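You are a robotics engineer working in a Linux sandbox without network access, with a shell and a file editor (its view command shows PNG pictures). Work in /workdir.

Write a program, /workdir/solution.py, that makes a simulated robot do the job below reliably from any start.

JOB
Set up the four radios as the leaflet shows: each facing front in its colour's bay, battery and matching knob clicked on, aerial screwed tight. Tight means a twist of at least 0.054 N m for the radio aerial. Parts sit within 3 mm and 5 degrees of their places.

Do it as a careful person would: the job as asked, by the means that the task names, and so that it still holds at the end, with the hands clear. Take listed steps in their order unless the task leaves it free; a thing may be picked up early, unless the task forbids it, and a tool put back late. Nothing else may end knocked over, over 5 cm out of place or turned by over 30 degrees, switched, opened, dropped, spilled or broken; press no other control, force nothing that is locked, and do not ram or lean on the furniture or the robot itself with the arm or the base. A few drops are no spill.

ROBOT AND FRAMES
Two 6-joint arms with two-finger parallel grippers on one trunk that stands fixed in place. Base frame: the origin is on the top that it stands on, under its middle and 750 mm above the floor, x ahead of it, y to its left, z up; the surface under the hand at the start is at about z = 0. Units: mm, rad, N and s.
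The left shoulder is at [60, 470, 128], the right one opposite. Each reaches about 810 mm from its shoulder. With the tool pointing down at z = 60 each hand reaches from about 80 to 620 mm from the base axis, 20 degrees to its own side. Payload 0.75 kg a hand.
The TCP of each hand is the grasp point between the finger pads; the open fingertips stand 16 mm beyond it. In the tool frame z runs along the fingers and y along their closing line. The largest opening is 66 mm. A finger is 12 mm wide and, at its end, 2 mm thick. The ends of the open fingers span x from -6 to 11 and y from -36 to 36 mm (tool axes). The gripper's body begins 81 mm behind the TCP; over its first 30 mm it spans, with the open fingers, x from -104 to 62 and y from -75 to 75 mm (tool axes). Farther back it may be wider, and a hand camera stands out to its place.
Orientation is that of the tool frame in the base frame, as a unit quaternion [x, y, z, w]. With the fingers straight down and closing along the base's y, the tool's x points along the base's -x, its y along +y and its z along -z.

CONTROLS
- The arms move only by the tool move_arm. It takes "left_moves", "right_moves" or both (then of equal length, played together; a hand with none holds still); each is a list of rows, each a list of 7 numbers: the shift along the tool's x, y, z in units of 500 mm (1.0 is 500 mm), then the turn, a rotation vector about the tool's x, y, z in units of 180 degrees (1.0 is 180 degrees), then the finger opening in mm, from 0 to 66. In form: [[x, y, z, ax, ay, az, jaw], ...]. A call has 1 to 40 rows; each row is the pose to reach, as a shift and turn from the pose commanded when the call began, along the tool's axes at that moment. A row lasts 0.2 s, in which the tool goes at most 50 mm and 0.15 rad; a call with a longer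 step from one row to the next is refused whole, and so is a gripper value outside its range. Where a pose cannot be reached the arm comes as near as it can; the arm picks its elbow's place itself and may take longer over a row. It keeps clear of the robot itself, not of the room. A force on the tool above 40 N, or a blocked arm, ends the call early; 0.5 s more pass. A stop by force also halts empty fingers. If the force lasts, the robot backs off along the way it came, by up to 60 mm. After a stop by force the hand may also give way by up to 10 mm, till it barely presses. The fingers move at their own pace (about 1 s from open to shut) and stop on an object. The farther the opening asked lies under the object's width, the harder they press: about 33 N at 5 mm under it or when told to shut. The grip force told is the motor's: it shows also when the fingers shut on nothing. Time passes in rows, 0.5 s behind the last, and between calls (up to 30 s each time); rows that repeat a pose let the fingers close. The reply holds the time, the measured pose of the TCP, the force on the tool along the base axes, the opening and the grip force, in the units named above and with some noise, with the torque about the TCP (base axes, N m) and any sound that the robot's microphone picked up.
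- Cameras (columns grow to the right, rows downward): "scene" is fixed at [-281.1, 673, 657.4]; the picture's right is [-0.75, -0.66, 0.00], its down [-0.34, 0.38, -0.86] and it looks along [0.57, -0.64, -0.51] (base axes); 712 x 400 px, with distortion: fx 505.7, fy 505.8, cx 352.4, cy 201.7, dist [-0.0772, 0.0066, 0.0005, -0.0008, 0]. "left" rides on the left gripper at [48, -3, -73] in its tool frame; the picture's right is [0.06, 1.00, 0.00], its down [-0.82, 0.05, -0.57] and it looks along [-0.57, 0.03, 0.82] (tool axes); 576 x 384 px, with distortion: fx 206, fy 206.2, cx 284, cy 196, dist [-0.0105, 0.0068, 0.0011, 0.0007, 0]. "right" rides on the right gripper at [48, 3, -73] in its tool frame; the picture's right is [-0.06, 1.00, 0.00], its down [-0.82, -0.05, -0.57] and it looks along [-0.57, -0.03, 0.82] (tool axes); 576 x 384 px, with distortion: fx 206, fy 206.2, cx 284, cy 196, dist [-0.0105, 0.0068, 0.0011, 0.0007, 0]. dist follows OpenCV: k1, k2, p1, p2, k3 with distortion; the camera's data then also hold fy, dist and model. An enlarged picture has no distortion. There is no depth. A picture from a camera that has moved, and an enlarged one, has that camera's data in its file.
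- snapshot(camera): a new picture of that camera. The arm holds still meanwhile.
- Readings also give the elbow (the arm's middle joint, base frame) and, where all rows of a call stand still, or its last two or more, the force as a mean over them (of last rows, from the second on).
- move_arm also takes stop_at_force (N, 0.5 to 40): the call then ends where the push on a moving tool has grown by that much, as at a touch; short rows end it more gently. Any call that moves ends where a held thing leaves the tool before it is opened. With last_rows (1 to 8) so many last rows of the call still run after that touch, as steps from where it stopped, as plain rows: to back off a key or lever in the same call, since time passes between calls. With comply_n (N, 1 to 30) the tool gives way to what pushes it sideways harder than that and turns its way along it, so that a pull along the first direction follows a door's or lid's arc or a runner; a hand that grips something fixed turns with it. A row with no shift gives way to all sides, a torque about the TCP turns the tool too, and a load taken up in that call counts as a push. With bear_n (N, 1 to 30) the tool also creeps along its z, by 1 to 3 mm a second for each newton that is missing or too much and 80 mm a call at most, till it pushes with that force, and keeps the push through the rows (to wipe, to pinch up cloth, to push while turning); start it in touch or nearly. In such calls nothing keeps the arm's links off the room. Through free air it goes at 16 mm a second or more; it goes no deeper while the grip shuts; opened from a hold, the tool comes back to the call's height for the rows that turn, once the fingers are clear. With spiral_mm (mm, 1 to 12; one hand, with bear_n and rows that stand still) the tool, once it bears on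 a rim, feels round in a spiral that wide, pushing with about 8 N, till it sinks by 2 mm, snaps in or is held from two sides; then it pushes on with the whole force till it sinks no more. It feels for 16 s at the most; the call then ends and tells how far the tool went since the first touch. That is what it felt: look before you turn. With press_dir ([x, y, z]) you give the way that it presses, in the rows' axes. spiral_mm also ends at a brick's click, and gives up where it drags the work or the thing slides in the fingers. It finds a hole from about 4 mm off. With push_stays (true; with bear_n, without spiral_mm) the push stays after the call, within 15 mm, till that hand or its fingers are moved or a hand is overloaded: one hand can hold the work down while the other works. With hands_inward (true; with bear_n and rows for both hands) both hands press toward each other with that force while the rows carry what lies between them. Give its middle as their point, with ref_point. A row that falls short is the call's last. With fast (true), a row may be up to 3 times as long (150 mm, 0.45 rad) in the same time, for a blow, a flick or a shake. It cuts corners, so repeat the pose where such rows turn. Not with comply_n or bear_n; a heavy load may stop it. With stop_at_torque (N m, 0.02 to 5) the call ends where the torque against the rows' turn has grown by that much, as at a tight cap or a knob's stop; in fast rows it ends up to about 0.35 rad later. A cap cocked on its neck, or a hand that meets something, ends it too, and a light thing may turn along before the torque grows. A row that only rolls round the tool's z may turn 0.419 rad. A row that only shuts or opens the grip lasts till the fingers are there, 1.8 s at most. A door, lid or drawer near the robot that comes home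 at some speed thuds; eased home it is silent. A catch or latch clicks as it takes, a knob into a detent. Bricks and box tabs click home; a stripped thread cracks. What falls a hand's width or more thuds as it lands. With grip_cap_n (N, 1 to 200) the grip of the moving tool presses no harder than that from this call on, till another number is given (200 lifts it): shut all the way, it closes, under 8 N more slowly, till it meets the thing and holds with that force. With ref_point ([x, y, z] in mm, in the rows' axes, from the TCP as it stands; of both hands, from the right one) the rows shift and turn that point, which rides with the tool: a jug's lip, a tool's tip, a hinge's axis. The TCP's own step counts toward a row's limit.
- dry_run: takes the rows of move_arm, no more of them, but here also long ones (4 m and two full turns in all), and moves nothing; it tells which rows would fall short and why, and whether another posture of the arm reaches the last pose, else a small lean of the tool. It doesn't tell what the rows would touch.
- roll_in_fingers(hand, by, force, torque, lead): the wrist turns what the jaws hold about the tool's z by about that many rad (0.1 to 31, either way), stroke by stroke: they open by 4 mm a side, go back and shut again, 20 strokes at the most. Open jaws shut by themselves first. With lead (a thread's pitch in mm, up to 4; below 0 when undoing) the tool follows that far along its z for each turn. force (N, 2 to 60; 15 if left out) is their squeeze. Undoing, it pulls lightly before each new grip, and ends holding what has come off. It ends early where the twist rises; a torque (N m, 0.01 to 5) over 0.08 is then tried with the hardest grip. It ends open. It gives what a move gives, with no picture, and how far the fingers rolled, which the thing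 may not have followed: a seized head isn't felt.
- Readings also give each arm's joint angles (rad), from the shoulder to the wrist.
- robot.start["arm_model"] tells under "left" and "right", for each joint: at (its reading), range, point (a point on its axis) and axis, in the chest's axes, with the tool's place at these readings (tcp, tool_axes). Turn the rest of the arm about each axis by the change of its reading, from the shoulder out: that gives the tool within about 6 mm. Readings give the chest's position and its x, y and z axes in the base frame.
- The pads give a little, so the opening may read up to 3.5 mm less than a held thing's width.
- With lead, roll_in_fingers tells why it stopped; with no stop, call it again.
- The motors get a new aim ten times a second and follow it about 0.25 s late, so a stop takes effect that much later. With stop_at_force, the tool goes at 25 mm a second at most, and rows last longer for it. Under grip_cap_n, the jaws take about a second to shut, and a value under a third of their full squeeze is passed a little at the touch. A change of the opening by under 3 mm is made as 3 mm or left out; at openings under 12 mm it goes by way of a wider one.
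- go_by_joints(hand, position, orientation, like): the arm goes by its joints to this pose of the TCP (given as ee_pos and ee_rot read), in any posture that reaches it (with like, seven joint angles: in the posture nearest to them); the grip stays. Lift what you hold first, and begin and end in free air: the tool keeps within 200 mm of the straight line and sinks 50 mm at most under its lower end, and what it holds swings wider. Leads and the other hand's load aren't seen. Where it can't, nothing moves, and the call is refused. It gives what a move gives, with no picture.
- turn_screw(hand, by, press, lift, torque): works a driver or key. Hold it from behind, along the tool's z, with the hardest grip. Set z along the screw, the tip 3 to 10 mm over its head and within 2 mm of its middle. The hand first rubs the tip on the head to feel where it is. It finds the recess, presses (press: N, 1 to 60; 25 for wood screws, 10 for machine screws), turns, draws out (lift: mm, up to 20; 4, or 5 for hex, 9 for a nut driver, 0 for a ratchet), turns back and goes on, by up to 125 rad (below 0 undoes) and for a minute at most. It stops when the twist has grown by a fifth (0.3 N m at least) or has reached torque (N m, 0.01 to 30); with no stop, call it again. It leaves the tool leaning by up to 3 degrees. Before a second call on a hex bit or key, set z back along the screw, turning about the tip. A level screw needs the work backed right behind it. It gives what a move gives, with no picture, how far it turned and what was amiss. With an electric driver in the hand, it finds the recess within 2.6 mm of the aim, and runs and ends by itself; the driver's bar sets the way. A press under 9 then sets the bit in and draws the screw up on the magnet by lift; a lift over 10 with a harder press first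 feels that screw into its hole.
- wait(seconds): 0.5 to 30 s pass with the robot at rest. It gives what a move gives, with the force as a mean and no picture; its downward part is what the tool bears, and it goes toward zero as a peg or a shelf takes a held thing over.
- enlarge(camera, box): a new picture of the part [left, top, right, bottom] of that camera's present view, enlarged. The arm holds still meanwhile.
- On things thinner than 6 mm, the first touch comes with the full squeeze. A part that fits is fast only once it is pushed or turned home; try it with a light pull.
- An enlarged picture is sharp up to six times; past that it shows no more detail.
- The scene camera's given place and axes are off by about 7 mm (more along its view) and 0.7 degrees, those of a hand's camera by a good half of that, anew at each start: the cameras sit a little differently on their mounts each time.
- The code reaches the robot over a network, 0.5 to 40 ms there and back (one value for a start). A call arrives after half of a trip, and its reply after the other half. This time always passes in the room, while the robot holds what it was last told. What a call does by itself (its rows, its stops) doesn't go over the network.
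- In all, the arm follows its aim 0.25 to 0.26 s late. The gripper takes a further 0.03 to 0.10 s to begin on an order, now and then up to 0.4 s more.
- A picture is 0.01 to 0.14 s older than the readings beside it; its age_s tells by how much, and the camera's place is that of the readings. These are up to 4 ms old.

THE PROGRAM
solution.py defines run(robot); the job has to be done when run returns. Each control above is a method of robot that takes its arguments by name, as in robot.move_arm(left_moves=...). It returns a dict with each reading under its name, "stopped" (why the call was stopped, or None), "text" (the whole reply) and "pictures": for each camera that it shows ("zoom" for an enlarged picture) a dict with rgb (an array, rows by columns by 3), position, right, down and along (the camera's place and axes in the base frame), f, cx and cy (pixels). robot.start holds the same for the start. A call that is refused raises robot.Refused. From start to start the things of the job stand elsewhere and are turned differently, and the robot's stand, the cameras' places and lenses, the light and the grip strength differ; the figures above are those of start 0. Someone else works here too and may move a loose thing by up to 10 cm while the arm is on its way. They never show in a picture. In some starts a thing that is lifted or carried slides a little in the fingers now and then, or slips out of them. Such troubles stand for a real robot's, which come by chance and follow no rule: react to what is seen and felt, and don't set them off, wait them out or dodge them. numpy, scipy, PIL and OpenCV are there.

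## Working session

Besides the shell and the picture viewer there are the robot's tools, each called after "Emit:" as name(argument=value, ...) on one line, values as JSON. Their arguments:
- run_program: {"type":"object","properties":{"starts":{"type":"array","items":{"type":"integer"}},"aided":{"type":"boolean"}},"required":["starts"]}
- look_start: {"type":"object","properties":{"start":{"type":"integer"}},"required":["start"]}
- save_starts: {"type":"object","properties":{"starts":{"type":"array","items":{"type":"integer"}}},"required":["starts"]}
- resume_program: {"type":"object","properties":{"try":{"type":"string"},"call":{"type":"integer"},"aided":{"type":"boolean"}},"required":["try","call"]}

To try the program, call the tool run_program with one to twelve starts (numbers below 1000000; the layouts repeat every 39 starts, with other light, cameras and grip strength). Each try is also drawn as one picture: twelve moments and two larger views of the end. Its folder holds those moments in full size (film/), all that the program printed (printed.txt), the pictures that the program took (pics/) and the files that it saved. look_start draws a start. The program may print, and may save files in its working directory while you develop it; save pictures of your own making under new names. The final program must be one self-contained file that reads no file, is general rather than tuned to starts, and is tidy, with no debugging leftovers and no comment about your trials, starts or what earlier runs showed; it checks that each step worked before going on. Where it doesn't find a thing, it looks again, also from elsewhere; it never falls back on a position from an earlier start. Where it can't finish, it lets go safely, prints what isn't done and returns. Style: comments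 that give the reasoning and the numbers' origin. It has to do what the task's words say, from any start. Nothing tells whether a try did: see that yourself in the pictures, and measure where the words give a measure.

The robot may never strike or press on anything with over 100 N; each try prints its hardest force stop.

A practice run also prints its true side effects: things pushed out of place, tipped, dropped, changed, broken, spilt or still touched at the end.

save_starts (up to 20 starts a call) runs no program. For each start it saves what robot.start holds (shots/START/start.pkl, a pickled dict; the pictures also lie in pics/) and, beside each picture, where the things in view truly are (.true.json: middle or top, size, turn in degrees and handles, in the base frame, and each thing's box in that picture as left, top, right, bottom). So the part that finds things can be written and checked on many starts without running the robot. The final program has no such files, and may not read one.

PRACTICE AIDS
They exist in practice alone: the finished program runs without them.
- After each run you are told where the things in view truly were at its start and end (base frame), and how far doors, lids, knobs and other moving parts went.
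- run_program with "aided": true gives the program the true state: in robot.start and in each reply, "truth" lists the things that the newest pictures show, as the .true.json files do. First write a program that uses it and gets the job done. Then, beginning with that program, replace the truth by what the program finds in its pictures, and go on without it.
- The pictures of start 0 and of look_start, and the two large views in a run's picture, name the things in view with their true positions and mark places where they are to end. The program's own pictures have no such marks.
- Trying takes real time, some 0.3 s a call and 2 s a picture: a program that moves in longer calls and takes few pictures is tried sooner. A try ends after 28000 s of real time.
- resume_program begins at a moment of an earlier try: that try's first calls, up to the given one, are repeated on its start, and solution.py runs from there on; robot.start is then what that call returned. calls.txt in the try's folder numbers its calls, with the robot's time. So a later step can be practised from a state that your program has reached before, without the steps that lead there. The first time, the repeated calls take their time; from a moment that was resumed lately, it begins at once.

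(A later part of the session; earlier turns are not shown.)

```bash
cd /workdir; cat src/d_vision.py
```

```text
# ---------------------------------------------------------------- pictures

def finger_corners(width):
    """One finger's corners in the tool frame, at its tip and well back, on the side of +y."""
    y = width / 2
    return np.array([(-2.4, y, 16), (7.6, y, 16), (-2.4, y + 2, 16), (7.6, y + 2, 16),
                     (-16, y, -65), (28, y, -65), (-16, y + 32, -65), (30, y + 32, -65)])


class View:
    """A hand camera's picture, with the joint readings at which it was taken."""

    def __init__(self, arm, picture):
        self.arm, self.width = arm, arm.width
        self.q = arm.chain.solve(camera_pose(picture) @ inverse(arm.mount), arm.q)
        self.focal = np.array([picture['f'], picture.get('fy', picture['f'])])
        self.centre = np.array([picture['cx'], picture['cy']])
        self.dist = picture.get('dist')
        image = cv2.GaussianBlur(picture['rgb'].astype(np.float32), (0, 0), 0.7)
        self.size = np.array(image.shape[1::-1])
        if arm.white is None:
            arm.white = self.table_colour(image)
        self.image = image / arm.white      # the table reads 1 in each channel, whatever the light
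        self.tints = {}
        self.update()

    @staticmethod
    def table_colour(image):
        """In an overview, the table is the brighter of the nearly colourless things above the fingers."""
        pixels = image[:len(image) // 3].reshape(-1, 3)
        pixels = pixels[pixels.min(1) >= min(0.78, np.quantile(pixels.min(1) / (pixels.max(1) + 1), 0.8))
                        * (pixels.max(1) + 1)]
        light = pixels.sum(1)
        return np.median(pixels[light >= 0.8 * np.quantile(light, 0.9)], 0).astype(np.float32)

    def update(self):
        """Takes over the arm's present calibration."""
        self.tool = self.arm.tool_at(self.q)
        self.T = self.tool @ self.arm.eye()
        mask = np.zeros(self.image.shape[:2], np.uint8)
        for side in (-1, 1):
            corners = apply(inverse(self.arm.eye()), finger_corners(self.width) * (1, side, 1))
            cv2.fillConvexPoly(mask, cv2.convexHull(self.project(corners).astype(np.int32)), 1)
        self.fingers = cv2.dilate(mask, np.ones((3 + 2 * int(self.focal[0] / 150),) * 2, np.uint8))

    def project(self, points):
        """From the camera frame to pixels."""
        xy = points[..., :2] / np.maximum(points[..., 2:], 1.0)
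        if self.dist is not None:
            k1, k2, p1, p2 = self.dist[:4]
            r2 = np.minimum(np.sum(xy * xy, -1, keepdims=True), 4.0)
            xy = xy * (1 + k1 * r2 + k2 * r2 * r2 + 2 * (xy @ (p2, p1))[..., None]) + r2 * (p2, p1)
        return self.centre + self.focal * xy

    def pixels(self, points):
        return self.project(apply(inverse(self.T), points))

    def on_level(self, pixel, z):
        """Where the line of sight through a pixel meets that height (the slight distortion left out)."""
        ray = self.T[:3, :3] @ np.r_[(pixel - self.centre) / self.focal, 1]
        return self.T[:3, 3] + ray * (z - self.T[2, 3]) / min(ray[2], -0.01)

    def shows(self, pixels, in_front=False):
        """Which pixels lie in the picture and clear of the fingers, or are known to be in front of them."""
        inside = np.all((pixels > 3) & (pixels < self.size - 4), -1)
        u, v = np.moveaxis(np.clip(pixels, 0, self.size - 1).astype(int), -1, 0)
        return inside & ((self.fingers[v, u] == 0) | in_front)

    @staticmethod
    def sample(image, pixels):
        pixels = np.ascontiguousarray(pixels, np.float32)
        return cv2.remap(image, pixels, None, cv2.INTER_LINEAR, borderMode=cv2.BORDER_REPLICATE)

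    def tint(self, name):
        """How well each pixel fits a colour, from 0 to 1. Yellow needs a high saturation to part it
        from the boards' wood, whose hue is near."""
        if name not in self.tints:
            hue, saturation, value = cv2.split(cv2.cvtColor(self.image, cv2.COLOR_RGB2HSV))
            if name == 'black':
                fit = (0.42 - value) / 0.12
            elif name == 'grey':
                fit = np.minimum((0.26 - saturation) / 0.1, (value - 0.3) / 0.1)
            else:
                middle, spread, least = {'red': (2, 18, 0.35), 'yellow': (50, 14, 0.58), 'green': (135, 45, 0.25),
                                         'blue': (222, 30, 0.33), 'wood': (33, 14, 0.18)}[name]
                off = np.abs((hue - middle + 180) % 360 - 180)
                fit = np.minimum.reduce([(spread - off) / 5, (saturation - least) / 0.1, (value - 0.15) / 0.08])
            self.tints[name] = np.clip(fit, 0, 1).astype(np.float32)
        return self.tints[name]

    def outline(self, part, T, others):
        """The edges of part, standing at T, that this picture should show, in the part's frame."""
        eye = apply(inverse(T), self.T[:3, 3])
        points, along, out, silhouette = part.shape.outline(eye)
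        world = apply(T, points)
        # Nothing between the fingers is hidden by them, but black shows only against the gap, and only in outline.
        black = part.tint == 'black'
        between = np.abs(apply(inverse(self.tool), world)[:, 1]) < self.width / 2 + (-0.5 if black else 2)
        keep = self.shows(self.pixels(world), between) & (silhouette | (not black))
        keep &= points[:, 2] >= part.buried - 0.5
        keep[keep] = ~part.shape.hides(points[keep], eye)
        for other in others:
            if other is not part and keep.any():
                back = inverse(other.T if other.in_hand is None else self.tool @ other.in_hand)
                keep[keep] = ~other.shape.hides(apply(back, world[keep]), apply(back, self.T[:3, 3]), 0.5)
        return points[keep], along[keep], out[keep], silhouette[keep]

    def edges_near(self, pixels, normals, reach, dark=False):
        """For each pixel the offset along its normal to the likeliest edge, and that edge's contrast.
        For a dark thing, only edges count that get lighter along the normal."""
        offsets = np.arange(-reach - 1.5, reach + 1.51, 0.5)
        lines = pixels[:, None] + offsets[:, None] * normals[:, None]
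        sideways = normals[:, None, ::-1] * (1, -1)
        profile = sum(self.sample(self.image, lines + k * sideways) for k in (-1.5, 0, 1.5)) / 3
        slope = profile[:, 2:] - profile[:, :-2]
        slope = np.linalg.norm(np.maximum(slope, 0) if dark else slope, axis=2)
        before, peak, after = slope[:, :-2], slope[:, 1:-1], slope[:, 2:]
        offsets = offsets[2:-2]
        merit = np.where((peak >= before) & (peak > after), np.sqrt(peak) * np.exp(-0.5 * (offsets / reach) ** 2), 0)
        best = np.arange(len(merit)), merit.argmax(1)
        between = (before[best] - after[best]) / np.minimum(before[best] - 2 * peak[best] + after[best], -1e-9)
        return offsets[best[1]] + np.clip(between, -1, 1) / 4, np.where(merit[best] > 0, peak[best], 0)


def normals_in_picture(view, to_camera, points, along, out=None):
    """The pixels of edge points and the edges' normals there, on the side of `out` if that is given."""
    pixels = view.project(apply(to_camera, points))
    normals = unit(view.project(apply(to_camera, points + 0.2 * along)) - pixels)[:, ::-1] * (-1, 1)
    if out is not None:
        normals[np.sum(normals * (view.project(apply(to_camera, points + out)) - pixels), 1) < 0] *= -1
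    return pixels, normals


def spread(across, up, tilt, yaw):
    """Uncertainty of a part's pose, in mm and degrees."""
    return np.array([across, across, up, tilt * DEG, tilt * DEG, yaw * DEG])


class Sighting:
    """A part's pose fitted to the edges in one picture, starting from a guess that is good to within
    the first of reaches (mm). The fit is held toward `expected` by the uncertainty `doubt`."""

    def __init__(self, view, part, guess, doubt, others=(), reaches=(2.0, 1.2, 0.8, 0.5, 0.5), expected=None):
        self.view, self.part, self.T = view, part, guess
        self.support, self.count = 0.0, 0
        expected = guess if expected is None else expected
        for reach in reaches:
            points, along, out, silhouette = view.outline(part, self.T, others)
            if len(points) < 12:
                self.support = 0.0
                return
            to_camera = inverse(view.T) @ self.T
            pixels, normals = normals_in_picture(view, to_camera, points, along, out)
            scale = view.focal[0] / np.median(apply(to_camera, points)[:, 2])       # pixels per mm
            offsets, contrast = view.edges_near(pixels, normals, max(2.0, reach * scale), part.tint == 'black')
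            slopes = np.stack([np.sum((view.project(apply(to_camera, points + 0.01 * axis)) - pixels) * normals, 1)
                               for axis in (X, Y, Z)], 1) / 0.01
            J = np.c_[slopes, np.cross(points, slopes)]
            # An edge is good to a fraction of a pixel plus what the shapes lack; one that is faint,
            # or a crease in a rounded surface, counts for less.
            noise = (0.7 + 0.3 * scale) * np.where(silhouette | (part.shape is CHARGER), 1.0, 2.0)
            trust = np.clip((contrast - 0.015) / 0.04, 0, 1) / noise ** 2
            off, step = to_twist(inverse(expected) @ self.T), np.zeros(6)
            for _ in range(4):
                weights = trust / (1 + ((offsets - J @ step) / max(0.6, reach * scale / 2.5)) ** 2)
                H = J.T @ (J * weights[:, None])
                step = np.linalg.solve(H + np.diag(doubt ** -2.0), J.T @ (weights * offsets) - off / doubt ** 2)
            self.T = self.T @ from_twist(step)
            rest = offsets - J @ step
            self.support = np.mean((np.abs(rest) < max(0.9, 0.45 * scale)) & (contrast > 0.025))
        self.count = len(points)
        self.in_camera = inverse(view.T) @ self.T
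        # What this picture alone says of the pose, as six equations, none trusted beyond 0.2 mm or 0.1 degrees.
        floor = spread(0.2, 0.2, 0.1, 0.1)
        u, s, v = np.linalg.svd(J * floor * np.sqrt(weights)[:, None], full_matrices=False)
        self.rows = (s / np.hypot(1, s))[:, None] * v / floor
        self.rest = u.T @ (rest * np.sqrt(weights)) / np.hypot(1, s)

    def misfit(self, in_camera):
        return self.rows @ to_twist(inverse(self.in_camera) @ in_camera) - self.rest


def scan(views, part, T, slides, others=()):
    """Slides the part's outline over a lattice of shifts. Gives the best score and pose; the score is
    near 1 if the outline lies on edges, with the part's colour inside and not outside."""
    step = np.linalg.norm(slides[1] - slides[0])
    total, weight = np.zeros(len(slides)), 1e-6
    for view in views:
        points, along, out, silhouette = view.outline(part, T, others)
        eye = apply(inverse(T), view.T[:3, 3])
        # A view that shows little of the outline says little, or a part could be "found" behind any other.
        whole, _, _, rim = part.shape.outline(eye)
        share = min(1.0, 1.4 * silhouette.sum() / np.sum(rim & (whole[:, 2] >= part.buried - 0.5)))
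        silhouette &= ~part.shape.hides(eye + 3 * (points + 2 * out - eye), eye)    # not against itself
        pick = np.linspace(0, len(points) - 1, min(len(points), 110)).astype(int)
        if silhouette[pick].sum() < 6:
            continue
        points, along, out, silhouette = points[pick], along[pick], out[pick], silhouette[pick]
        to_camera = inverse(view.T) @ T
        _, normals = normals_in_picture(view, to_camera, points, along, out)
        gap = max(1.5, step * view.focal[0] / np.median(apply(to_camera, points)[:, 2]))
        slid = view.pixels(apply(T, points) + slides[:, None])
        inner, outer = slid - gap * normals, slid + gap * normals
        contrast = np.linalg.norm(view.sample(view.image, inner) - view.sample(view.image, outer), axis=2)
        tint = view.tint(part.tint)
        border = (view.sample(tint, inner) * (1 - 0.7 * view.sample(tint, outer)))[:, silhouette]
        total += share * (0.4 * np.minimum(contrast / 0.2, 1).mean(1) + 0.6 * border.mean(1))
        weight += share
    best = total.argmax()
    return total[best] / max(weight, 0.35 * len(views)), shift(*slides[best]) @ T


def ground_grid(middle, reach, level):
    """Points 3 mm apart, up to reach from middle along x and y."""
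    line = np.arange(-reach, reach, 3.0)
    return np.stack(np.meshgrid(middle[0] + line, middle[1] + line, [level], indexing='ij'), -1)[:, :, 0]


def tint_map(views, tint, grid, probes):
    """For each grid point, how well the views show that colour at the probes' offsets from it."""
    total, seen = 0.0, 0.0
    for view, probe in itertools.product(views, probes):
        pixels = view.pixels(grid + probe)
        shown = view.shows(pixels)
        total, seen = total + shown * view.sample(view.tint(tint), pixels), seen + shown
    return total / (seen + 0.3)


def likely_spots(views, part, grid, count):
    """Up to count grid points where all views show the part's colour along an upright line and
    something else around it."""
    height, radius = part.shape.height, 16 if part.shape.is_round else 42
    core = tint_map(views, part.tint, grid, [f * height * Z for f in (0.45, 0.65, 0.85)])
    ring = tint_map(views, part.tint, grid, [turn(Z * a * DEG) @ (radius, 0, 0.65 * height) for a in range(0, 360, 60)])
    merit = cv2.GaussianBlur(core - 0.8 * ring, (0, 0), radius / 16)
    spots = []
    while len(spots) < count and merit.max() > 0.2:
        spots.append(grid[np.unravel_index(merit.argmax(), merit.shape)])
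        merit[np.linalg.norm(grid - spots[-1], axis=2) < 0.7 * radius] = 0
    return spots


def search(views, part, spots, others=(), yaws=range(0, 360, 15)):
    """The best standing pose of the part near each spot, with its score, best first."""
    found = []
    for spot in spots:
        if part.shape.is_round:
            _, T = scan(views, part, shift(*spot), lattice(9, 1.5), others)
            found.append(scan(views, part, T, lattice(2, 1), others))
            continue
        rough = [scan(views, part, upright(*spot, yaw * DEG), lattice(15, 3), others) for yaw in yaws]
        rough.sort(key=lambda hit: -hit[0])
        found.append(max((scan(views, part, T @ upright(0, 0, 0, yaw * DEG), lattice(3, 1), others)
                          for _, T in rough[:4] for yaw in (-8, -4, 0, 4, 8)), key=lambda hit: hit[0]))
    return sorted(found, key=lambda hit: -hit[0])


class EdgeMap:
    """Where a view has edges, by direction and spread over reach mm, so that very many poses can be
    tried quickly. What the fingers and the known parts cover is left out."""

    DIRECTIONS = 12

    def __init__(self, view, part, others, reach):
        self.view = view
        covered = view.fingers.copy()
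        for other in others:
            for hull in other.shape.hulls if other is not part and other.tint else ():
                seen = apply(inverse(view.T) @ other.T, hull)
                if seen[:, 2].min() > 20:
                    cv2.fillConvexPoly(covered, cv2.convexHull(view.project(seen).astype(np.int32)), 1)
        covered[[0, -1]] = covered[:, [0, -1]] = 1
        self.open = cv2.dilate(covered, np.ones((3, 3), np.uint8)) == 0
        # A battery hardly stands out from the table, so a step of 0.075 in brightness counts in full.
        gx, gy = (cv2.Sobel(view.image, -1, *order, scale=1 / 4) for order in ((1, 0), (0, 1)))
        cos2, sin2 = (cv2.GaussianBlur(np.sum(g, 2), (0, 0), 0.8) for g in (gx * gx - gy * gy, 2 * gx * gy))
        strength = self.open * np.clip((np.hypot(cos2, sin2) ** 0.5 - 0.025) / 0.05, 0, 1)
        radius = max(1, round(reach * view.focal[0] / view.T[2, 3]))
        disc = cv2.getStructuringElement(cv2.MORPH_ELLIPSE, (2 * radius + 1,) * 2)

        def widened(image):
            return cv2.GaussianBlur(cv2.dilate(image.astype(np.float32), disc), (0, 0), radius / 2) * self.open

        self.edges = np.array([widened(strength * np.maximum(np.cos(np.arctan2(sin2, cos2) - angle), 0) ** 4)
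                               for angle in np.arange(self.DIRECTIONS) * 2 * math.pi / self.DIRECTIONS])
        self.inside = widened(view.tint(part.tint))
        self.outside = widened(1 - view.tint(part.tint) * (part.tint != 'grey'))


def sweep(maps, part, T, slides):
    """Like scan, for a part in any attitude and on edge maps: the best score and pose."""
    shape, found, shown = part.shape, 0.0, 0.0
    core = np.concatenate([hull.mean(0) + 0.6 * (hull[::len(hull) // 8] - hull.mean(0)) for hull in shape.hulls[:2]])
    for edge_map in maps:
        view = edge_map.view
        eye = apply(inverse(T), view.T[:3, 3])
        points, along, out, silhouette = shape.outline(eye)
        pick = np.flatnonzero(~shape.hides(points, eye) & (silhouette | (part.tint == 'grey')))
        pick = pick[np.linspace(0, len(pick) - 1, 48).astype(int)]
        _, normals = normals_in_picture(view, inverse(view.T) @ T, points[pick], along[pick])
        half_turns = np.arctan2(*normals.T[::-1]) / math.pi
        direction = np.round(half_turns * EdgeMap.DIRECTIONS).astype(int) % EdgeMap.DIRECTIONS
        values, counts = [], []
        for probes, image, layer in ((points[pick], edge_map.edges, (direction,)), (core, edge_map.inside, ()),
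                                     ((points + 3 * out)[pick[::3]], edge_map.outside, ())):
            pixels = np.clip(view.pixels(apply(T, probes) + slides[:, None]) + 0.5, 0, view.size - 1).astype(int)
            where = pixels[..., 1], pixels[..., 0]
            values.append(image[layer + where].mean(1))
            counts.append(edge_map.open[where].mean(1))
        found, shown = found + np.array(values), shown + np.array(counts)
    score = np.prod(found / (shown + 0.15), 0)
    return score.max(), shift(*slides[score.argmax()]) @ T


def attitudes(part):
    """For each way in which a part may come to rest, its poses all round, over the origin."""
    tips = {'radio': (90 * X, -90 * X, 90 * Y, -90 * Y),
            'battery': (30 * X, -30 * X, 55 * X, -55 * X, 90 * X, 90 * Y, 110 * Y, 70 * Y)}.get(part.name, (90 * X,))
    return [[upright(0, 0, 0, yaw * DEG) @ part.shape.resting(turn(tip * DEG))
             for yaw in (range(0, 360, 15) if tip.any() or not part.shape.is_round else (0,))]
            for tip in (0 * X, *tips)]


def fit_pose(views, part, T, others):
    """Fits a pose that is good to some millimetres to several views at once. Gives its merit and the
    pose: the share of its edges that were found, and more or less for a dark patch seen or missed."""
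    doubt = spread(5, 5, 8, 8)
    for reach in (5, 4, 3, 2, 1.5, 1):
        sightings = [s for s in (Sighting(view, part, T, doubt, others, (reach,)) for view in views) if s.count]
        errors, step = [s.misfit(inverse(s.view.T) @ T) for s in sightings], np.zeros(6)
        for _ in range(5):      # a view that has caught on something else loses its say
            H, pull = np.diag(doubt ** -2.0), np.zeros(6)
            for s, error in zip(sightings, errors):
                weight = 1 / (1 + np.sum((error + s.rows @ step) ** 2) / 20)
                H, pull = H + weight * s.rows.T @ s.rows, pull - weight * s.rows.T @ error
            step = np.linalg.solve(H, pull)
        T = T @ from_twist(step)
    sightings = [Sighting(view, part, T, spread(0.5, 0.5, 0.5, 0.5), others, (1.5, 1, 0.7)) for view in views]
    whole = sum(len(part.shape.outline(apply(inverse(T), view.T[:3, 3]))[0]) for view in views)
    support = sum(s.support * s.count for s in sightings) / max(sum(s.count for s in sightings), 0.35 * whole)
    signs = []
    for sighting in sightings if part.shape.telltale else ():
        (points, normal), view = part.shape.telltale, sighting.view
        pixels = view.pixels(apply(sighting.T, points))
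        if unit(apply(inverse(T), view.T[:3, 3]) - points.mean(0)) @ normal > 0.2 and view.shows(pixels).all():
            light = view.sample(view.image, pixels[None]).max(2)
            signs.append(0.1 if np.quantile(light, 0.06) < 0.62 * np.median(light) else -0.1)
    return support + max(signs, default=0.0), T


def all_round(part, step=18):
    """Rotations step degrees apart, from upright to past level. The rest follow by half a turn."""
    for tip in range(0, 120, step):
        for bearing in np.linspace(0, 360, max(1, round(360 * math.sin(tip * DEG) / step)), endpoint=False):
            for spin in range(0, {'radio': 360, 'battery': 180}.get(part.name, 1), step):
                yield turn(Z * bearing * DEG) @ turn(X * tip * DEG) @ turn(Z * (spin - bearing) * DEG)


def identify(views, part, place, level, others, possible):
    """The best possible pose of the part near that place, on or a little over that level, and its merit.
    A fallen part may lean on anything, so every attitude is tried, from coarse to fine."""
    shape, step = part.shape, {'knob': 4, 'aerial': 5}.get(part.name, 8)
    coarse, fine = ([EdgeMap(view, part, others, reach) for view in views] for reach in (0.6 * step, 2.0))

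    def turned(T, vector):
        return T @ shift(*shape.middle) @ pose(turn(vector)) @ shift(*-shape.middle)

    def ranked(hits):
        return sorted((hit for hit in hits if possible(hit[1])), key=lambda hit: -hit[0])

    slides = np.concatenate([lattice(3 * step, step) + z * Z for z in range(0, int(level) + 17, step)])
    starts = []
    for _, T in ranked(sweep(coarse, part, shift(*place[:2]) @ shape.resting(R), slides) for R in all_round(part)):
        if len(starts) < 12 and all(np.abs(apply(T - other, shape.corners)).max() > 2.2 * step for other in starts):
            starts.append(T)
    slides, hits = np.concatenate([lattice(3, 3) + z * Z for z in (-3, 0, 3)]), []
    for T in starts:
        for angle in (8 * DEG, 8 * DEG, 4 * DEG):
            score, T = max((sweep(fine, part, turned(T, angle * axis), slides)
                            for axis in (0 * X, X, -X, Y, -Y, Z, -Z)), key=lambda hit: hit[0])
        hits.append((score, T))
    fits = ranked(fit_pose(views, part, T, others) for _, T in ranked(hits)[:5])
    if not fits:
        return 0.0, None
    # The outlines are nearly the same after a slide along the part, or half a turn about any of its axes;
    # those of a knob, which is as high as wide, after a quarter turn too.
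    quarters = [turn(Z * a * DEG) @ X * math.pi / 2 for a in range(0, 360, 45) if part.name == 'knob']
    fits = ranked(fits + [fit_pose(views, part, turned(fits[0][1], quarter), others) for quarter in quarters])
    fits = ranked(fits + [fit_pose(views, part, fits[0][1] @ shift(z=z), others) for z in (-7, 7)])
    fits = ranked(fits + [fit_pose(views, part, turned(fits[0][1], math.pi * axis), others) for axis in (X, Y, Z)])
    merit, T = fits[0]
    return (merit + sweep(fine, part, T, np.zeros((1, 3)))[0]) / 2, T


def board_outline(views, near):
    """A board's pose but for a half turn: its rectangle has wood just inside and, unlike a wooden
    floor, none just outside. None if there is no such place."""
    grid = ground_grid(near, 240, 0.0)
    wood = tint_map(views, 'wood', grid, [BOARD_TOP * Z]).astype(np.float32)
    cells, hits = ground_grid((0, 0), 180, 0.0), []
    for yaw in np.arange(0, 180, 2) * DEG:
        beyond = np.max(np.abs(cells @ turn(Z * yaw))[..., :2] - BOARD.boxes[0][1][:2], -1)
        kernel = -np.sign(beyond) * (np.abs(beyond) < 10)
        merit = cv2.filter2D(wood, -1, kernel / np.sum(kernel > 0), borderType=cv2.BORDER_CONSTANT)
        hits.append((merit.max(), upright(*grid[np.unravel_index(merit.argmax(), merit.shape)], yaw)))
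    score, T = max(hits, key=lambda hit: hit[0])
    return T if score > 0.3 else None


def charger_from_labels(view):
    """The charger's pose as this view sees it, from two or more of its labels; None without them.
    Good to some millimetres even before the arm is calibrated."""
    blobs = []
    for colour, x in zip(COLOURS, BAY_X):
        mask = (view.tint(colour) > 0.5).astype(np.uint8)
        for contour in cv2.findContours(mask, cv2.RETR_EXTERNAL, cv2.CHAIN_APPROX_NONE)[0]:
            if len(contour) < 30 or not view.shows(contour[:, 0]).all():
                continue
            flat = np.array([view.on_level(p, CHARGER_TOP)[:2] for p in contour[::2, 0]], np.float32)
            middle, sides, _ = cv2.minAreaRect(flat)
            if 40 < max(sides) < 66 and 15 < min(sides) < 30 and cv2.contourArea(flat) > 0.75 * np.prod(sides):
                blobs.append((x, np.array(middle)))
    best = []
    for (x1, p1), (x2, p2) in itertools.combinations(blobs, 2):
        if x1 != x2 and abs(np.linalg.norm((p2 - p1) / (x2 - x1)) - 1) < 0.2:
            row = [(x, p) for x, p in blobs if np.linalg.norm(p1 + (x - x1) * (p2 - p1) / (x2 - x1) - p) < 14]
            if len(row) > len(best):
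                best = row
    if not best:
        return None
    (x1, p1), (x2, p2) = best[0], best[-1]
    guess = upright(*p1, 0, math.atan2(*(p2 - p1)[::-1])) @ shift(-x1, -LABEL_Y)
    labels = np.array([(x, LABEL_Y, CHARGER_TOP) for x, _ in best])
    pixels = view.pixels([(*p, CHARGER_TOP) for _, p in best])
    loose = spread(30, 10, 2, 10) if not view.arm.cal[:6].any() else spread(30, 3, 0.6, 10)

    def misfit(v):
        return np.r_[(view.pixels(apply(guess @ from_twist(v * loose), labels)) - pixels).ravel() / 0.5, v]

    return guess @ from_twist(least_squares(misfit, np.zeros(6)).x * loose)


def calibrate_mount(arm, views):
    """Finds how the camera sits on the hand from three edges of each finger: the tip, the far inner
    edge and the near outer edge."""
    lines = []
    for view in views:
        y = view.width / 2
        ends = [((-1.6, y, 16), (6.8, y, 16)), ((-2.7, y, 14), (-7.2, y, -14)),
                ((8.1, y + 2.4, 14), (15.1, y + 11.3, -14))]
        points = np.concatenate([np.linspace(a, b, 14) for a, b in ends])
        along = np.repeat([unit(np.subtract(b, a)) for a, b in ends], 14, 0)
        lines.append((np.r_[points, points * (1, -1, 1)], np.r_[along, along * (1, -1, 1)]))

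    def contrast(move):
        total = 0.0
        for view, (points, along) in zip(views, lines):
            pixels, normals = normals_in_picture(view, inverse(arm.mount @ shift(*move)), points, along)
            inner, outer = (view.sample(view.tint('black'), pixels[None] + k * normals) for k in (-5, 5))
            total += np.abs(inner - outer).sum()
        return total

    mount = np.zeros(6)
    for radius, step in ((12, 2.0), (2, 0.7)):
        line = np.arange(-radius, radius + 0.01, step)
        mount[:3] = max((mount[:3] + move for move in itertools.product(line, repeat=3)), key=contrast)
    for reach in (8, 5, 3, 3):
        targets = []
        for view, (points, along) in zip(views, lines):
            pixels, normals = normals_in_picture(view, inverse(arm.mount @ from_twist(mount)), points, along)
            offsets, strength = view.edges_near(pixels, normals, reach)
            targets.append((pixels + offsets[:, None] * normals, normals * (strength > 0.03)[:, None]))

        def misfit(v):
            back = inverse(arm.mount @ from_twist(v))
            return np.concatenate([np.sum((view.project(apply(back, points)) - pixels) * normals, 1)
                                   for view, (points, _), (pixels, normals) in zip(views, lines, targets)]
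                                  + [v / Arm.SPREAD[12:18]])

        mount = least_squares(misfit, mount, loss='soft_l1', x_scale=Arm.SPREAD[12:18]).x
    arm.cal[12:18] = mount
    arm.mount_misfit = misfit


def calibrate(arm, sightings, movable):
    """Fits the arm's calibration, and the places of the movable parts, to all its sightings."""
    count = len(arm.cal)
    views = {s.view for s in sightings}
    scales = np.r_[Arm.SPREAD, np.tile([30, 30, 10 * DEG], len(movable))]

    def places(v):
        moved = {part: part.T @ upright(x, y, 0, yaw) for part, (x, y, yaw) in zip(movable, v[count:].reshape(-1, 3))}
        return {s.part: moved.get(s.part, s.part.T) for s in sightings}

    def misfit(scaled):
        v = scaled * scales
        cameras = {view: inverse(arm.tool_at(view.q, v[:count]) @ arm.eye(v[:count])) for view in views}
        at = places(v)
        errors = [s.misfit(cameras[s.view] @ at[s.part]) for s in sightings]
        # A sighting that is far off, as of a part that was moved since, loses its say.
        errors = [e * (1 + e @ e / 20) ** -0.4 for e in errors]
        fingers = arm.mount_misfit(v[12:18])
        return np.concatenate(errors + [0.5 * fingers / (1 + fingers ** 2) ** 0.25, scaled])

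    start = np.r_[arm.cal, np.zeros(3 * len(movable))] / scales
    v = least_squares(misfit, start, max_nfev=15, ftol=1e-3, diff_step=1e-5).x * scales
    arm.cal = v[:count]
    for part, T in places(v).items():
        part.T = T
    for view in views:
        view.update()
```

```bash
cd /workdir; sed -n 1,520p src/e_job.py
```

```text
# ---------------------------------------------------------------- the job

class Fit:
    """How a kind of part is held and where it belongs on the part that carries it."""

    def __init__(self, centre, off_axis, closing, width, opening, seat, entry, sunk):
        self.centre = np.array(centre, float)   # where the TCP goes, in the part's frame
        self.off_axis = off_axis                # that point's place along the tool's x
        self.closing = closing                  # tool yaws that put the pads on its faces; None if round
        self.width, self.opening = width, opening
        self.seat = seat
        self.entry = entry                      # height over the seat at which it first meets its carrier
        self.sunk = sunk                        # and below which it stands by itself and may be let go

    def grasp(self, yaw):
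        return hand_down(self.centre, yaw) @ shift(x=-self.off_axis)

    def fills(self, opening):
        """Is this what shut fingers read on the part? The pads give by up to 3.5 mm."""
        return self.width - 5 < opening < self.width + 2


FITS = {
    # By the tower's front and back, clear of the button on its side.
    'radio': Fit((0, TOWER_Y, 88), PAD_X, (0, math.pi), 21.5, 36, None, CHARGER_TOP - BAY_FLOOR, 3),
    # By its narrow sides, which stay free when it is home.
    'battery': Fit((0, 0, 88), PAD_X, (math.pi / 2, -math.pi / 2), 52, 63, shift(0, 12.0, 6.0), 36, 20),
    # The fingertips end 3.5 mm over its foot.
    'knob': Fit((0, 0, 19.5), PAD_X, None, 16.5, 28, shift(*SHAFT, TOWER_TOP), SHAFT_TOP - TOWER_TOP, 4.5),
    # Near the wrist's axis, for rolling, and with the fingertips higher than the knob beside it.
    'aerial': Fit((0, 0, 36), 1.0, None, 14, 26, shift(*STUD, TOWER_TOP), STUD_TOP - TOWER_TOP, 6.0),
}
# Where a part that does not stand may be taken, best first, and its width there: a flat one across x or across y.
GRIPS = {
    'radio': ([((0, TOWER_Y, 88), 48), ((0, 0, 28), 56)], [((0, TOWER_Y, 88), 21.5)]),
    'battery': ([((0, 0, 78), 52), ((0, 0, 48), 52), ((0, -2, 14), 48)], [((0, 0, 78), 17), ((0, 0, 48), 17)]),
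    'knob': [((0, 0, 11), 16.5)],
    'aerial': [((0, 0, 22), 14), ((0, 0, 46), 10.5), ((0, 0, 7), 14)],
}
SNAP_FITS = ('battery', 'knob')
TIGHTEN = 0.08          # N m: well over the 0.054 asked for, and under the 0.14 at which the fingers slip
THREAD = 6 * math.pi    # the aerial seats after three turns
SLACK = 12.0            # beyond STRETCH, a lean of up to 3 degrees still reaches
LEANS = 7 * DEG         # a part that is tilted farther is not taken from straight above

# The hand behind its fingers, in the tool frame: the rail, the camera, the block opposite it, the wrist.
HAND = np.array([(x, y, z) for x in (-24, 0, 24) for y in np.linspace(-75, 75, 11) for z in (-81, -111)]
                + [(x, y, z) for x, z in ((36, -76), (50, -65), (63, -79)) for y in (-12, 12)]
                + [(x, y, z) for x, z in ((-58, -108), (-80, -106), (-104, -105), (-108, -130)) for y in (-24, 0, 24)]
                + [(x, y, z) for x in (-35, 35) for y in (-35, 35) for z in (-150, -190, -230)], float)


def finger_points(opening):
    corners = finger_corners(opening)
    finger = np.concatenate([corners[:4] + f * (corners[4:] - corners[:4]) for f in np.linspace(0, 1, 9)])
    return np.r_[finger, finger * (1, -1, 1)]


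def is_among(arm, T, known, within):
    """Is this arm's tool pose T in a list of arms and poses, to within so many rad and 12 mm?"""
    return any(arm is other and np.all(np.abs(T - U)[:3] < (within, within, within, 12)) for other, U in known)


class Hold:
    """A way to take a part that does not stand: grasp is the tool's pose in the part's frame."""

    def __init__(self, arm, grasp, width, opening, gap=0.0, merit=0.0):
        self.arm, self.grasp, self.width, self.opening = arm, grasp, width, opening
        self.gap, self.merit = gap, merit

    def flats(self, shape):
        """The attitudes in which this hold can lay a part down, with the closing line level."""
        closing = self.grasp[:3, 1]
        if abs(closing[2]) > 0.7:       # held by its ends
            return [shape.resting((hand_down(Z, 0) @ inverse(self.grasp))[:3, :3])]
        return [shape.resting(turn(closing * side * DEG)) for side in (90, -90)]


class Job:
    def __init__(self, robot):
        self.robot = robot
        self.arms = [Arm(robot, 'right'), Arm(robot, 'left')]
        self.charger = Part('charger', CHARGER)
        self.parts = []         # everything whose place is known
        self.fixtures = [Part('feet', FEET, T=np.eye(4)), Part('mast', MAST, T=pose(turn(-19 * DEG * Y), 100 * Z)),
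                         Part('leaflet', LEAFLET, T=pose(turn(30 * DEG * Y), TABLE[1, 0] * X))]
        self.active = None      # the one arm that may be away from its resting place

    # ---- looking

    def snapshot(self, arm):
        return View(arm, self.robot.snapshot(camera=arm.side)['pictures'][arm.side])

    def enlarge(self, arm, box):
        return View(arm, self.robot.enlarge(camera=arm.side, box=[int(v) for v in box])['pictures']['zoom'])

    def zoom(self, arm, points, margin):
        """An enlarged picture that takes in these points and margin mm around them."""
        lens = self.robot.start['pictures'][arm.side]
        size = np.array(lens['rgb'].shape[1::-1])
        seen = apply(inverse(arm.tool @ arm.eye()), points)
        depth = np.maximum(seen[:, 2:], 20)
        pixels = (lens['cx'], lens['cy']) + lens['f'] * seen[:, :2] / depth
        low, high = (pixels - lens['f'] * margin / depth).min(0), (pixels + lens['f'] * margin / depth).max(0)
        half = size / 2 * np.clip(np.max((high - low) / size), 1 / 6, 1)
        middle = np.clip((low + high) / 2, half, size - half)
        return self.enlarge(arm, np.r_[middle - half, middle + half])

    def view_pose(self, arm, target, distance, yaw, pitch=0.0, roll=0.0):
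        """Tool pose that puts target into the band of the picture above the fingers."""
        R = hand_down(target, yaw)[:3, :3] @ turn((roll, pitch, 0))
        sight = turn(-6 * DEG * Y) @ Z
        return pose(R, target - R @ (arm.mount[:3, 3] + distance * sight))

    def look_from(self, arm, T):
        self.travel(arm, T)
        return self.snapshot(arm)

    def check_standing(self, arm, part):
        """Measures a part from where the hand is now. False if it is not about where it was."""
        view = self.zoom(arm, apply(part.T, part.shape.edges[:, :3]), 12)
        yaws = (0,) if part.shape.is_round else (0, -5, 5, -10, 10)
        score, T = max((scan([view], part, part.T @ upright(0, 0, 0, yaw * DEG), lattice(12, 1), self.parts)
                        for yaw in yaws), key=lambda hit: hit[0])
        sighting = Sighting(view, part, T, spread(3, 1.2, 0.3, 4), self.parts)
        # Of a fitted part, which cannot have gone far, a strip may be all that shows. Grey on the grey
        # table scores 0.58 at best.
        if sighting.support < 0.6 or (score < (0.35 if part.tint == 'grey' else 0.45) and part.home is None):
            return False
        part.T = sighting.T
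        return True

    def check_charger(self, arm, x):
        """Measures the charger around the place x on its long axis."""
        view = self.snapshot(arm)
        sighting = Sighting(view, self.charger, self.charger.T, spread(3, 1.2, 0.3, 1), self.parts, (4, 3, 2, 1, 1))
        if sighting.support < 0.55:
            return False
        view = self.zoom(arm, apply(sighting.T, [(x + dx, y, CHARGER_TOP) for dx in (-60, 60) for y in (-50, 50)]), 5)
        close = Sighting(view, self.charger, sighting.T, spread(1, 0.7, 0.2, 0.3), self.parts, (1.5, 1, 0.7, 0.7))
        self.charger.T = close.T if close.support > 0.55 else sighting.T
        return True

    def check_held(self, arm, least=0.4):
        """Measures how the part sits in the fingers. It can only have slid or swung between the pads."""
        part = arm.held
        if arm.width < 5:
            raise self.dropped(arm)
        # One picture tells a knob's distance only to 2 mm, so its height is mostly kept.
        doubt = spread(2, 0.3, 0.7, 3) if part.name == 'knob' else spread(2, 2, 3, 3)
        swings = (0,) if part.name == 'knob' else (0, -7, 7, -14, 14)
        moves = [pose(turn(swing * DEG * Y), (0, 0, slide)) for swing in swings for slide in range(-6, 28, 3)]
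        for _ in range(3):
            view = self.zoom(arm, apply(arm.tool @ part.in_hand, part.shape.edges[:, :3]), 6)
            best = kept = Sighting(view, part, view.tool @ part.in_hand, doubt, self.parts)

            def merit(sighting):
                """A pose far from the last has to fit much better, and must not show less of the part:
                with half of it hidden, many fit a little."""
                far = np.linalg.norm(sighting.T[:3, 3] - kept.T[:3, 3]) > 4
                return sighting.support * min(1, sighting.count / (0.7 * kept.count + 1)) - (0.25 if far else 0.05)

            if kept.support < (0.9 if part.name == 'aerial' else 0.75):
                other = max((Sighting(view, part, view.tool @ move @ part.in_hand, doubt, self.parts)
                             for move in moves + [shift(x=-2.5), shift(x=2.5)]), key=merit)
                best = other if merit(other) > kept.support else kept
            part.in_hand = inverse(view.tool) @ best.T
            if best is kept:
                break
        if best.support < least:
            raise Lost(part, 'to be made out in the fingers')

    def dropped(self, arm):
        part = arm.held
        self.hand_off(arm)
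        return Lost(part, 'in the fingers any more')

    # ---- survey

    def survey_charger(self, arm):
        """Finds the charger and calibrates the arm on it. Gives the sightings."""
        sightings = []

        def sight(view):
            guess = charger_from_labels(view)
            if guess is None and len(sightings) >= 3:
                guess = self.charger.T
            if guess is not None:
                sighting = Sighting(view, self.charger, guess, spread(10, 10, 4, 4), reaches=(5, 4, 3, 2, 1, 1))
                if sighting.support > 0.6:
                    sightings.append(sighting)
                    if self.charger.T is None:
                        self.charger.T = upright(*sighting.T[:2, 3], 0, yaw_of(sighting.T))
                        self.parts.append(self.charger)
                    calibrate(arm, sightings, [self.charger] if arm is self.arms[0] else [])

        for x, y, yaw in ((255, 150, 180), (170, 150, 180), (340, 150, 180), (250, 60, 90), (250, 60, -90)):
            view = self.look_from(arm, self.view_pose(arm, (x, arm.sign * y, CHARGER_TOP), 340, yaw * DEG))
            if arm.mount_misfit is None:
                fingers = []
                for opening in (24, 66):
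                    arm.grip(opening)
                    fingers.append(self.enlarge(arm, (200, 100, 380, 220)))
                calibrate_mount(arm, fingers)
                view.update()
            sight(view)
            if sightings:
                break
        else:
            raise Trouble('the charger was not found')
        # Views along it, from both sides, across it and leaning, so that every joint takes several angles.
        for along, distance, yaw, pitch, roll in ((40, 250, 0, 0, 0), (20, 270, 0, -18, 0), (20, 260, 0, 12, -15),
                                                  (80, 240, 90, 0, 0), (60, 240, 180, 0, 0), (30, 270, 180, 10, 15)):
            middle, axis = apply(self.charger.T, (0, -8, CHARGER_TOP)), self.charger.T[:3, 0]
            target = middle + along * axis * np.sign(axis @ (arm.chain.shoulder - middle))
            yaw = yaw_of(self.charger.T) + (90 + yaw) * DEG
            sight(self.look_from(arm, self.view_pose(arm, target, distance, yaw, pitch * DEG, roll * DEG)))
        if len(sightings) < 4:
            raise Trouble(f'the {arm.side} arm could not be calibrated')
        return sightings

    @staticmethod
    def room(points, things):
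        """The least gap between the points and those of the things that are not in a hand."""
        return min((thing.shape.distance(apply(inverse(thing.T), points)).min()
                    for thing in things if thing.in_hand is None), default=math.inf)

    def is_free(self, part, T, gap=4):
        """Could the part be at T without being inside another?"""
        axis = apply(T, np.outer(np.linspace(4, part.shape.height, 6), Z))
        return self.room(axis, [other for other in self.parts if other is not part and other.name != 'board']) > gap

    def level_at(self, points):
        """The height of the table, a board or the charger under each point."""
        points = np.atleast_2d(points)
        levels = np.zeros(len(points))
        for part in self.parts:
            if part.name in ('board', 'charger'):
                under = part.shape.distance(apply(inverse(part.T), np.c_[points[:, :2], levels * 0 + 4])) < 0
                levels[under] = part.shape.height
        return levels

    def on_board(self, views, part, board):
        """Free places on a board where the part may stand in these views, with their scores, best first."""
        spots = likely_spots(views, part, ground_grid(board.T[:2, 3], 135, BOARD_TOP), 8)
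        spots = [spot for spot in spots if self.is_free(part, shift(*spot))][:5 if part.shape.is_round else 3]
        return [hit for hit in search(views, part, spots, self.parts) if self.is_free(part, hit[1])]

    def in_holders(self, views, T):
        """The aerials and batteries that a board at T would hold, each with its best places."""
        found = []
        for x, (name, shape, offset) in itertools.product(RING_X, HOLDERS):
            part = Part(name, shape, T=T @ shift(x + offset[0], RING_Y + offset[1], BOARD_TOP))
            part.buried = HOLDER_HEIGHT
            if self.is_free(part, part.T):
                found.append((part, search(views, part, [part.T[:3, 3]], self.parts, [yaw_of(part.T) / DEG])))
        return found

    def survey_board(self, arm, sightings):
        """Finds the board on this arm's side and the parts on it, and calibrates the arm on them as well."""
        views, found, board = [], [], Part('board', BOARD)

        def add(part, hits):
            # A knob is so small that a corner of the radio of its colour scores up to 0.6 too.
            if hits and hits[0][0] > (0.72 if part.name == 'knob' else 0.45):
                part.T = hits[0][1]
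                found.append(part)
                self.parts.append(part)

        for stations in (((215, 310, 180), (340, 310, 180), (290, 240, 90), (290, 380, 90)),
                         ((180, 220, 150), (380, 220, 210), (180, 400, 210), (380, 400, 150))):
            views += [self.look_from(arm, self.view_pose(arm, (x, arm.sign * y, 40), 310, arm.sign * yaw * DEG))
                      for x, y, yaw in stations]
            if board.T is None:
                T = board_outline(views, (280, arm.sign * 310))
                if T is None:
                    continue
                board.T = max((T, T @ upright(0, 0, 0, math.pi)),
                              key=lambda T: sum(hits[0][0] for _, hits in self.in_holders(views, T)))
                self.parts.append(board)
                self.fixtures.append(Part('holders', SOCKETS, T=board.T))
            for part, hits in self.in_holders(views, board.T):
                add(part, hits)
            for part in self.missing():
                if part.colour:
                    add(part, self.on_board(views, part, board))
            for reaches in ((4, 3, 2, 1.5), (2, 1.5, 1)):
                more = [Sighting(view, part, part.T, spread(3, 2, 0.7, 3), self.parts, reaches)
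                        for view in views for part in found]
                movable = found + ([self.charger] if arm is self.arms[0] else [])
                calibrate(arm, sightings + [s for s in more if s.support > 0.6], movable)
            if len(found) >= 8:
                break

    def missing(self):
        """Those of the sixteen parts whose place is not known."""
        parts = []
        for name, shape in (('radio', RADIO), ('battery', BATTERY), ('knob', KNOB), ('aerial', AERIAL)):
            known = [part.colour for part in self.parts if part.name == name]
            if shape.tint is None:
                parts += [Part(name, shape, colour) for colour in COLOURS if colour not in known]
            else:
                parts += [Part(name, shape) for _ in COLOURS[len(known):]]
        return parts

    # ---- looking again

    def stations(self, target, distance, pitch):
        """Sends the nearer hand to look at target from four sides, as far as there is room for it."""
        arm = self.arms[int(target[1] > 0)]
        arm.jaw = 66.0 if arm.held is None else arm.jaw
        for bearing in (180, 90, 0, -90):
            poses = (self.view_pose(arm, target, distance, (bearing + aside) * DEG, (pitch - more) * DEG)
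                     for more in (0, 15) for aside in (0, 25, -25))
            for T in poses:
                if arm.reaches(T) and self.clearance(T, 66) > 20 and self.is_allowed(arm, T, 66):
                    self.travel(arm, T)
                    yield arm
                    break

    def likely_poses(self, views, part, middle):
        """Poses within 150 mm of middle in which the part may rest, at different places, best first."""
        step = 3 if part.name == 'knob' else 5
        maps, hits = [EdgeMap(view, part, self.parts, 0.6 * step) for view in views], []
        for tile in lattice(120, 60) + (*middle, 0):
            if np.any(np.abs(tile[:2] - np.clip(tile[:2], *TABLE)) > 10):
                continue
            if np.max(tint_map(views, part.tint, ground_grid(tile, 36, self.level_at(tile)[0]), [12 * Z])) < 0.3:
                continue
            slides = lattice(30, step)
            slides[:, 2] = self.level_at(tile + slides)
            slides = np.r_[slides, slides + HOLDER_HEIGHT * Z]
            for ring in attitudes(part):
                hits.append(max((sweep(maps, part, shift(*tile) @ T, slides) for T in ring), key=lambda hit: hit[0]))
        poses = []
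        for score, T in sorted(hits, key=lambda hit: -hit[0]):
            if score > 0.35 and all(np.linalg.norm(apply(T - other, part.shape.middle)) > 25 for other in poses):
                poses.append(T)
        return poses

    def find_charger(self):
        for x, y in ((255, 60), (255, -60)):
            for arm in self.stations(np.array([x, y, CHARGER_TOP]), 340, 0):
                view = self.snapshot(arm)
                guess = charger_from_labels(view)
                if guess is not None:
                    self.charger.T = upright(*guess[:2, 3], 0, yaw_of(guess))
                    self.settle(self.charger)
                    if self.check_charger(arm, 0):
                        return self.settle(self.charger)
        raise DeadEnd('the charger was not found again')

    def find(self, part):
        """Looks for a part that was moved or dropped: around its last place, then all over the table."""
        last = np.clip(part.middle[:2], *TABLE) if part.T is not None else np.array([280, 0])
        places = sorted(itertools.product((90, 300), (-350, -117, 117, 350)), key=lambda p: np.linalg.norm(p - last))

        def possible(T):
            return apply(T, part.shape.corners)[:, 2].min() > -5 and self.is_free(part, T, -3)

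        for x, y in [last] + places:
            views = [self.snapshot(arm) for arm in self.stations(np.array([max(x, 90), y, 30]), 310, 0)]
            poses = [T for T in self.likely_poses(views, part, (x, y)) if self.is_free(part, T, -6)] if views else []
            for T in poses[:3]:
                middle = apply(T, part.shape.middle)
                close = [self.zoom(arm, [middle], 30 + part.shape.height / 3)
                         for arm in self.stations(middle, 240, -15)]
                if close:
                    merit, T = identify(close, part, middle, self.level_at(middle)[0], self.parts, possible)
                    if merit > 0.63:    # the part itself gets 0.7 or more, other things less than 0.6
                        return self.take_as(part, T)
        if part in self.parts:
            self.parts.remove(part)
        raise DeadEnd(f'the {part} was not found')

    def take_as(self, part, T):
        """Notes where a part was found. One that stands is on a level surface, or in a holder."""
        part.T, part.buried = T, 0.0
        if tilt_of(T) < LEANS:
            level = self.level_at(T[:3, 3])[0]
            part.T = upright(*T[:2, 3], level if T[2, 3] < level + 7 else T[2, 3], yaw_of(T))
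            if self.room(apply(part.T, [5 * Z]), self.fixtures) < -3:
                part.buried = HOLDER_HEIGHT

    # ---- moving about

    def raised(self, arm, T):
        """The tool pose T, or so much higher that the fingers and what they hold pass over everything."""
        tops = [apply(part.T, part.shape.corners)[:, 2].max() for part in self.parts if part.in_hand is None]
        safe = max(tops + [BOARD_TOP + RADIO.height]) + 22      # the tool may sag by 10 mm on the way
        points = [FINGERTIP * Z] if arm.held is None else apply(arm.held.in_hand, arm.held.shape.corners)
        return shift(z=max(0.0, safe - apply(T, points)[:, 2].min())) @ T

    @staticmethod
    def from_body(arm, point):
        """The level way to a point from the mast or the arm's own foot, whichever is nearer."""
        return min((point * (1, 1, 0), (point - arm.chain.shoulder) * (1, 1, 0)), key=np.linalg.norm)

    def is_allowed(self, arm, T, opening):
        """The robot stops a hand that nears its body; within 230 mm of that it is asked beforehand."""
        if min(np.linalg.norm(self.from_body(arm, apply(T, -back * Z))) for back in (0, WRIST)) > 230:
            return True
        self.use(arm)
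        return arm.may_go(T, opening)

    def move(self, arm, T, pace=35.0):
        for attempt in range(3):
            if attempt:
                # The robot has kept the hand off its body, and from there only lets it move away.
                away = unit(self.from_body(arm, apply(arm.tool, -90 * Z)))
                arm.move(shift(*15 * attempt * away + 8 * Z) @ arm.tool, 10)
            if arm.move(T, pace):
                return
            if arm.held is not None and 'left the tool' in arm.reply['text']:
                raise self.dropped(arm)
            if arm.reply['stopped']:
                break
            if np.linalg.norm(arm.miss(arm.leaned(T))[:3]) < 12:
                return
        raise Trouble(f'the {arm.side} arm was stopped on its way')

    def rise(self, arm):
        above = self.raised(arm, arm.tool)
        if above[2, 3] - arm.tool[2, 3] > 10:
            self.move(arm, above, 20)

    def rest(self, arm):
        T = hand_down((280, arm.sign * 430, 290), math.pi)
        self.rise(arm)
        # The program keeps the elbow 0.28 from straight, but it may find the arm so.
        if arm.q[2] < ELBOW_CRANK + 0.14:
            arm.swing(T)
        self.move(arm, T)

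    def use(self, arm):
        """Sends the other arm out of this one's way."""
        if self.active not in (None, arm):
            self.rest(self.active)
        self.active = arm

    def travel(self, arm, T):
        """Up, across over everything, and down to T."""
        self.use(arm)
        self.rise(arm)
        above = self.raised(arm, T)
        if arm.held is not None and above[2, 3] - arm.tool[2, 3] > 35:
            self.move(arm, shift(z=above[2, 3] - arm.tool[2, 3]) @ arm.tool, 20)    # room to swing it upright
        self.move(arm, above)
        if above[2, 3] - T[2, 3] > 1:
            self.move(arm, T, 20)

    def clearance(self, T, opening, part=None, level=0.0):
        """The least gap between the hand at T, or on its way down there, and the things around. The
        fingers may come near to the part and to the surface, at that level, on which it rests."""
        things = [thing for thing in self.parts + self.fixtures if thing is not part]
        fingers, hand = (np.concatenate([apply(T, points) + z * Z for z in (0, 25, 50)])
                         for points in (finger_points(opening), HAND))
        return min(self.room(fingers, [thing for thing in things if thing.shape.height > level + 3]),
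                   self.room(hand, things), hand[:, 2].min())

    def approach(self, arm, part, T, opening):
        """Travels to T, from where the part is measured. As far as there is room, the fingers are wide
        open, out of the picture; else they have the given opening, or stay higher."""
        for lift, jaw in itertools.product(range(0, 121, 15), (66, opening)):
            if self.clearance(shift(z=lift) @ T, jaw, part) > 8:
                break
        arm.jaw = float(jaw)
        self.travel(arm, shift(z=lift) @ T)

    def grasps(self, part, T, goal=None, slack=0.0):
        """The ways to hold the part at T and, without letting go, at goal: (merit, arm, tool pose in the
        part's frame). Room for the fingers counts most, then a bent arm and an unwound wrist."""
        fit, ways = FITS[part.name], []
        for arm, yaw in itertools.product(self.arms, fit.closing or np.arange(0, 360, 15) * DEG):
            grasp = fit.grasp(yaw)
            tools = [T @ grasp] + ([] if goal is None else [shift(z=5) @ goal @ grasp])
            far = max(arm.stretch(tool) for tool in tools)
            # A round part may arrive at any yaw.
            rolls = [abs(arm.roll_at(tool)) for tool in tools[:1 if part.shape.is_round else 2]]
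            if far > STRETCH + slack or max(rolls) > ROLL_LIMIT or is_among(arm, tools[0], part.tried, 0.3):
                continue
            gap = self.clearance(tools[0], fit.opening, part, T[2, 3])
            if gap > 2:
                # A battery's pocket shows only to a camera behind the radio.
                merit = min(gap, 12) - 0.5 * rolls[0] - far / 100 + 2 * (part.name == 'battery' and yaw > 0)
                ways.append((merit, arm, grasp))
        ways.sort(key=lambda way: -way[0])
        while T is part.T and ways and not self.is_allowed(ways[0][1], T @ ways[0][2], fit.opening):
            ways.pop(0)
        return ways

    # ---- taking and putting

    def seat_of(self, part, carrier):
        if part.name == 'radio':
            return carrier.T @ shift(BAY_X[COLOURS.index(part.colour)], BAY_Y, BAY_FLOOR)
        return carrier.T @ FITS[part.name].seat

    def pick(self, arm, part, grasp):
        """Takes the part a little way up. False if it slid in the fingers and was set back."""
        fit = FITS[part.name]
        over = part.shape.height - (fit.centre[2] - FINGERTIP)      # lifts the fingertips to its top
        part.tried.append((arm, part.T @ grasp))
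        self.approach(arm, part, shift(z=over + 22) @ part.T @ grasp, fit.opening)
        if not self.check_standing(arm, part):
            raise Lost(part)
        arm.grip(fit.opening)
        place = self.levelled(part.T)
        T = place @ grasp
        self.move(arm, shift(z=over + 8) @ T, 10)
        arm.nudge(arm.leaned(shift(z=over + 4) @ T))
        self.move(arm, shift(z=9) @ T, 10)
        arm.glide(T)
        arm.grip(0)
        if not fit.fills(arm.width):
            arm.grip(fit.opening)
            raise Lost(part)
        buried = part.buried
        depth = apply(inverse(arm.tool), part.T[:3, 3])[2]
```

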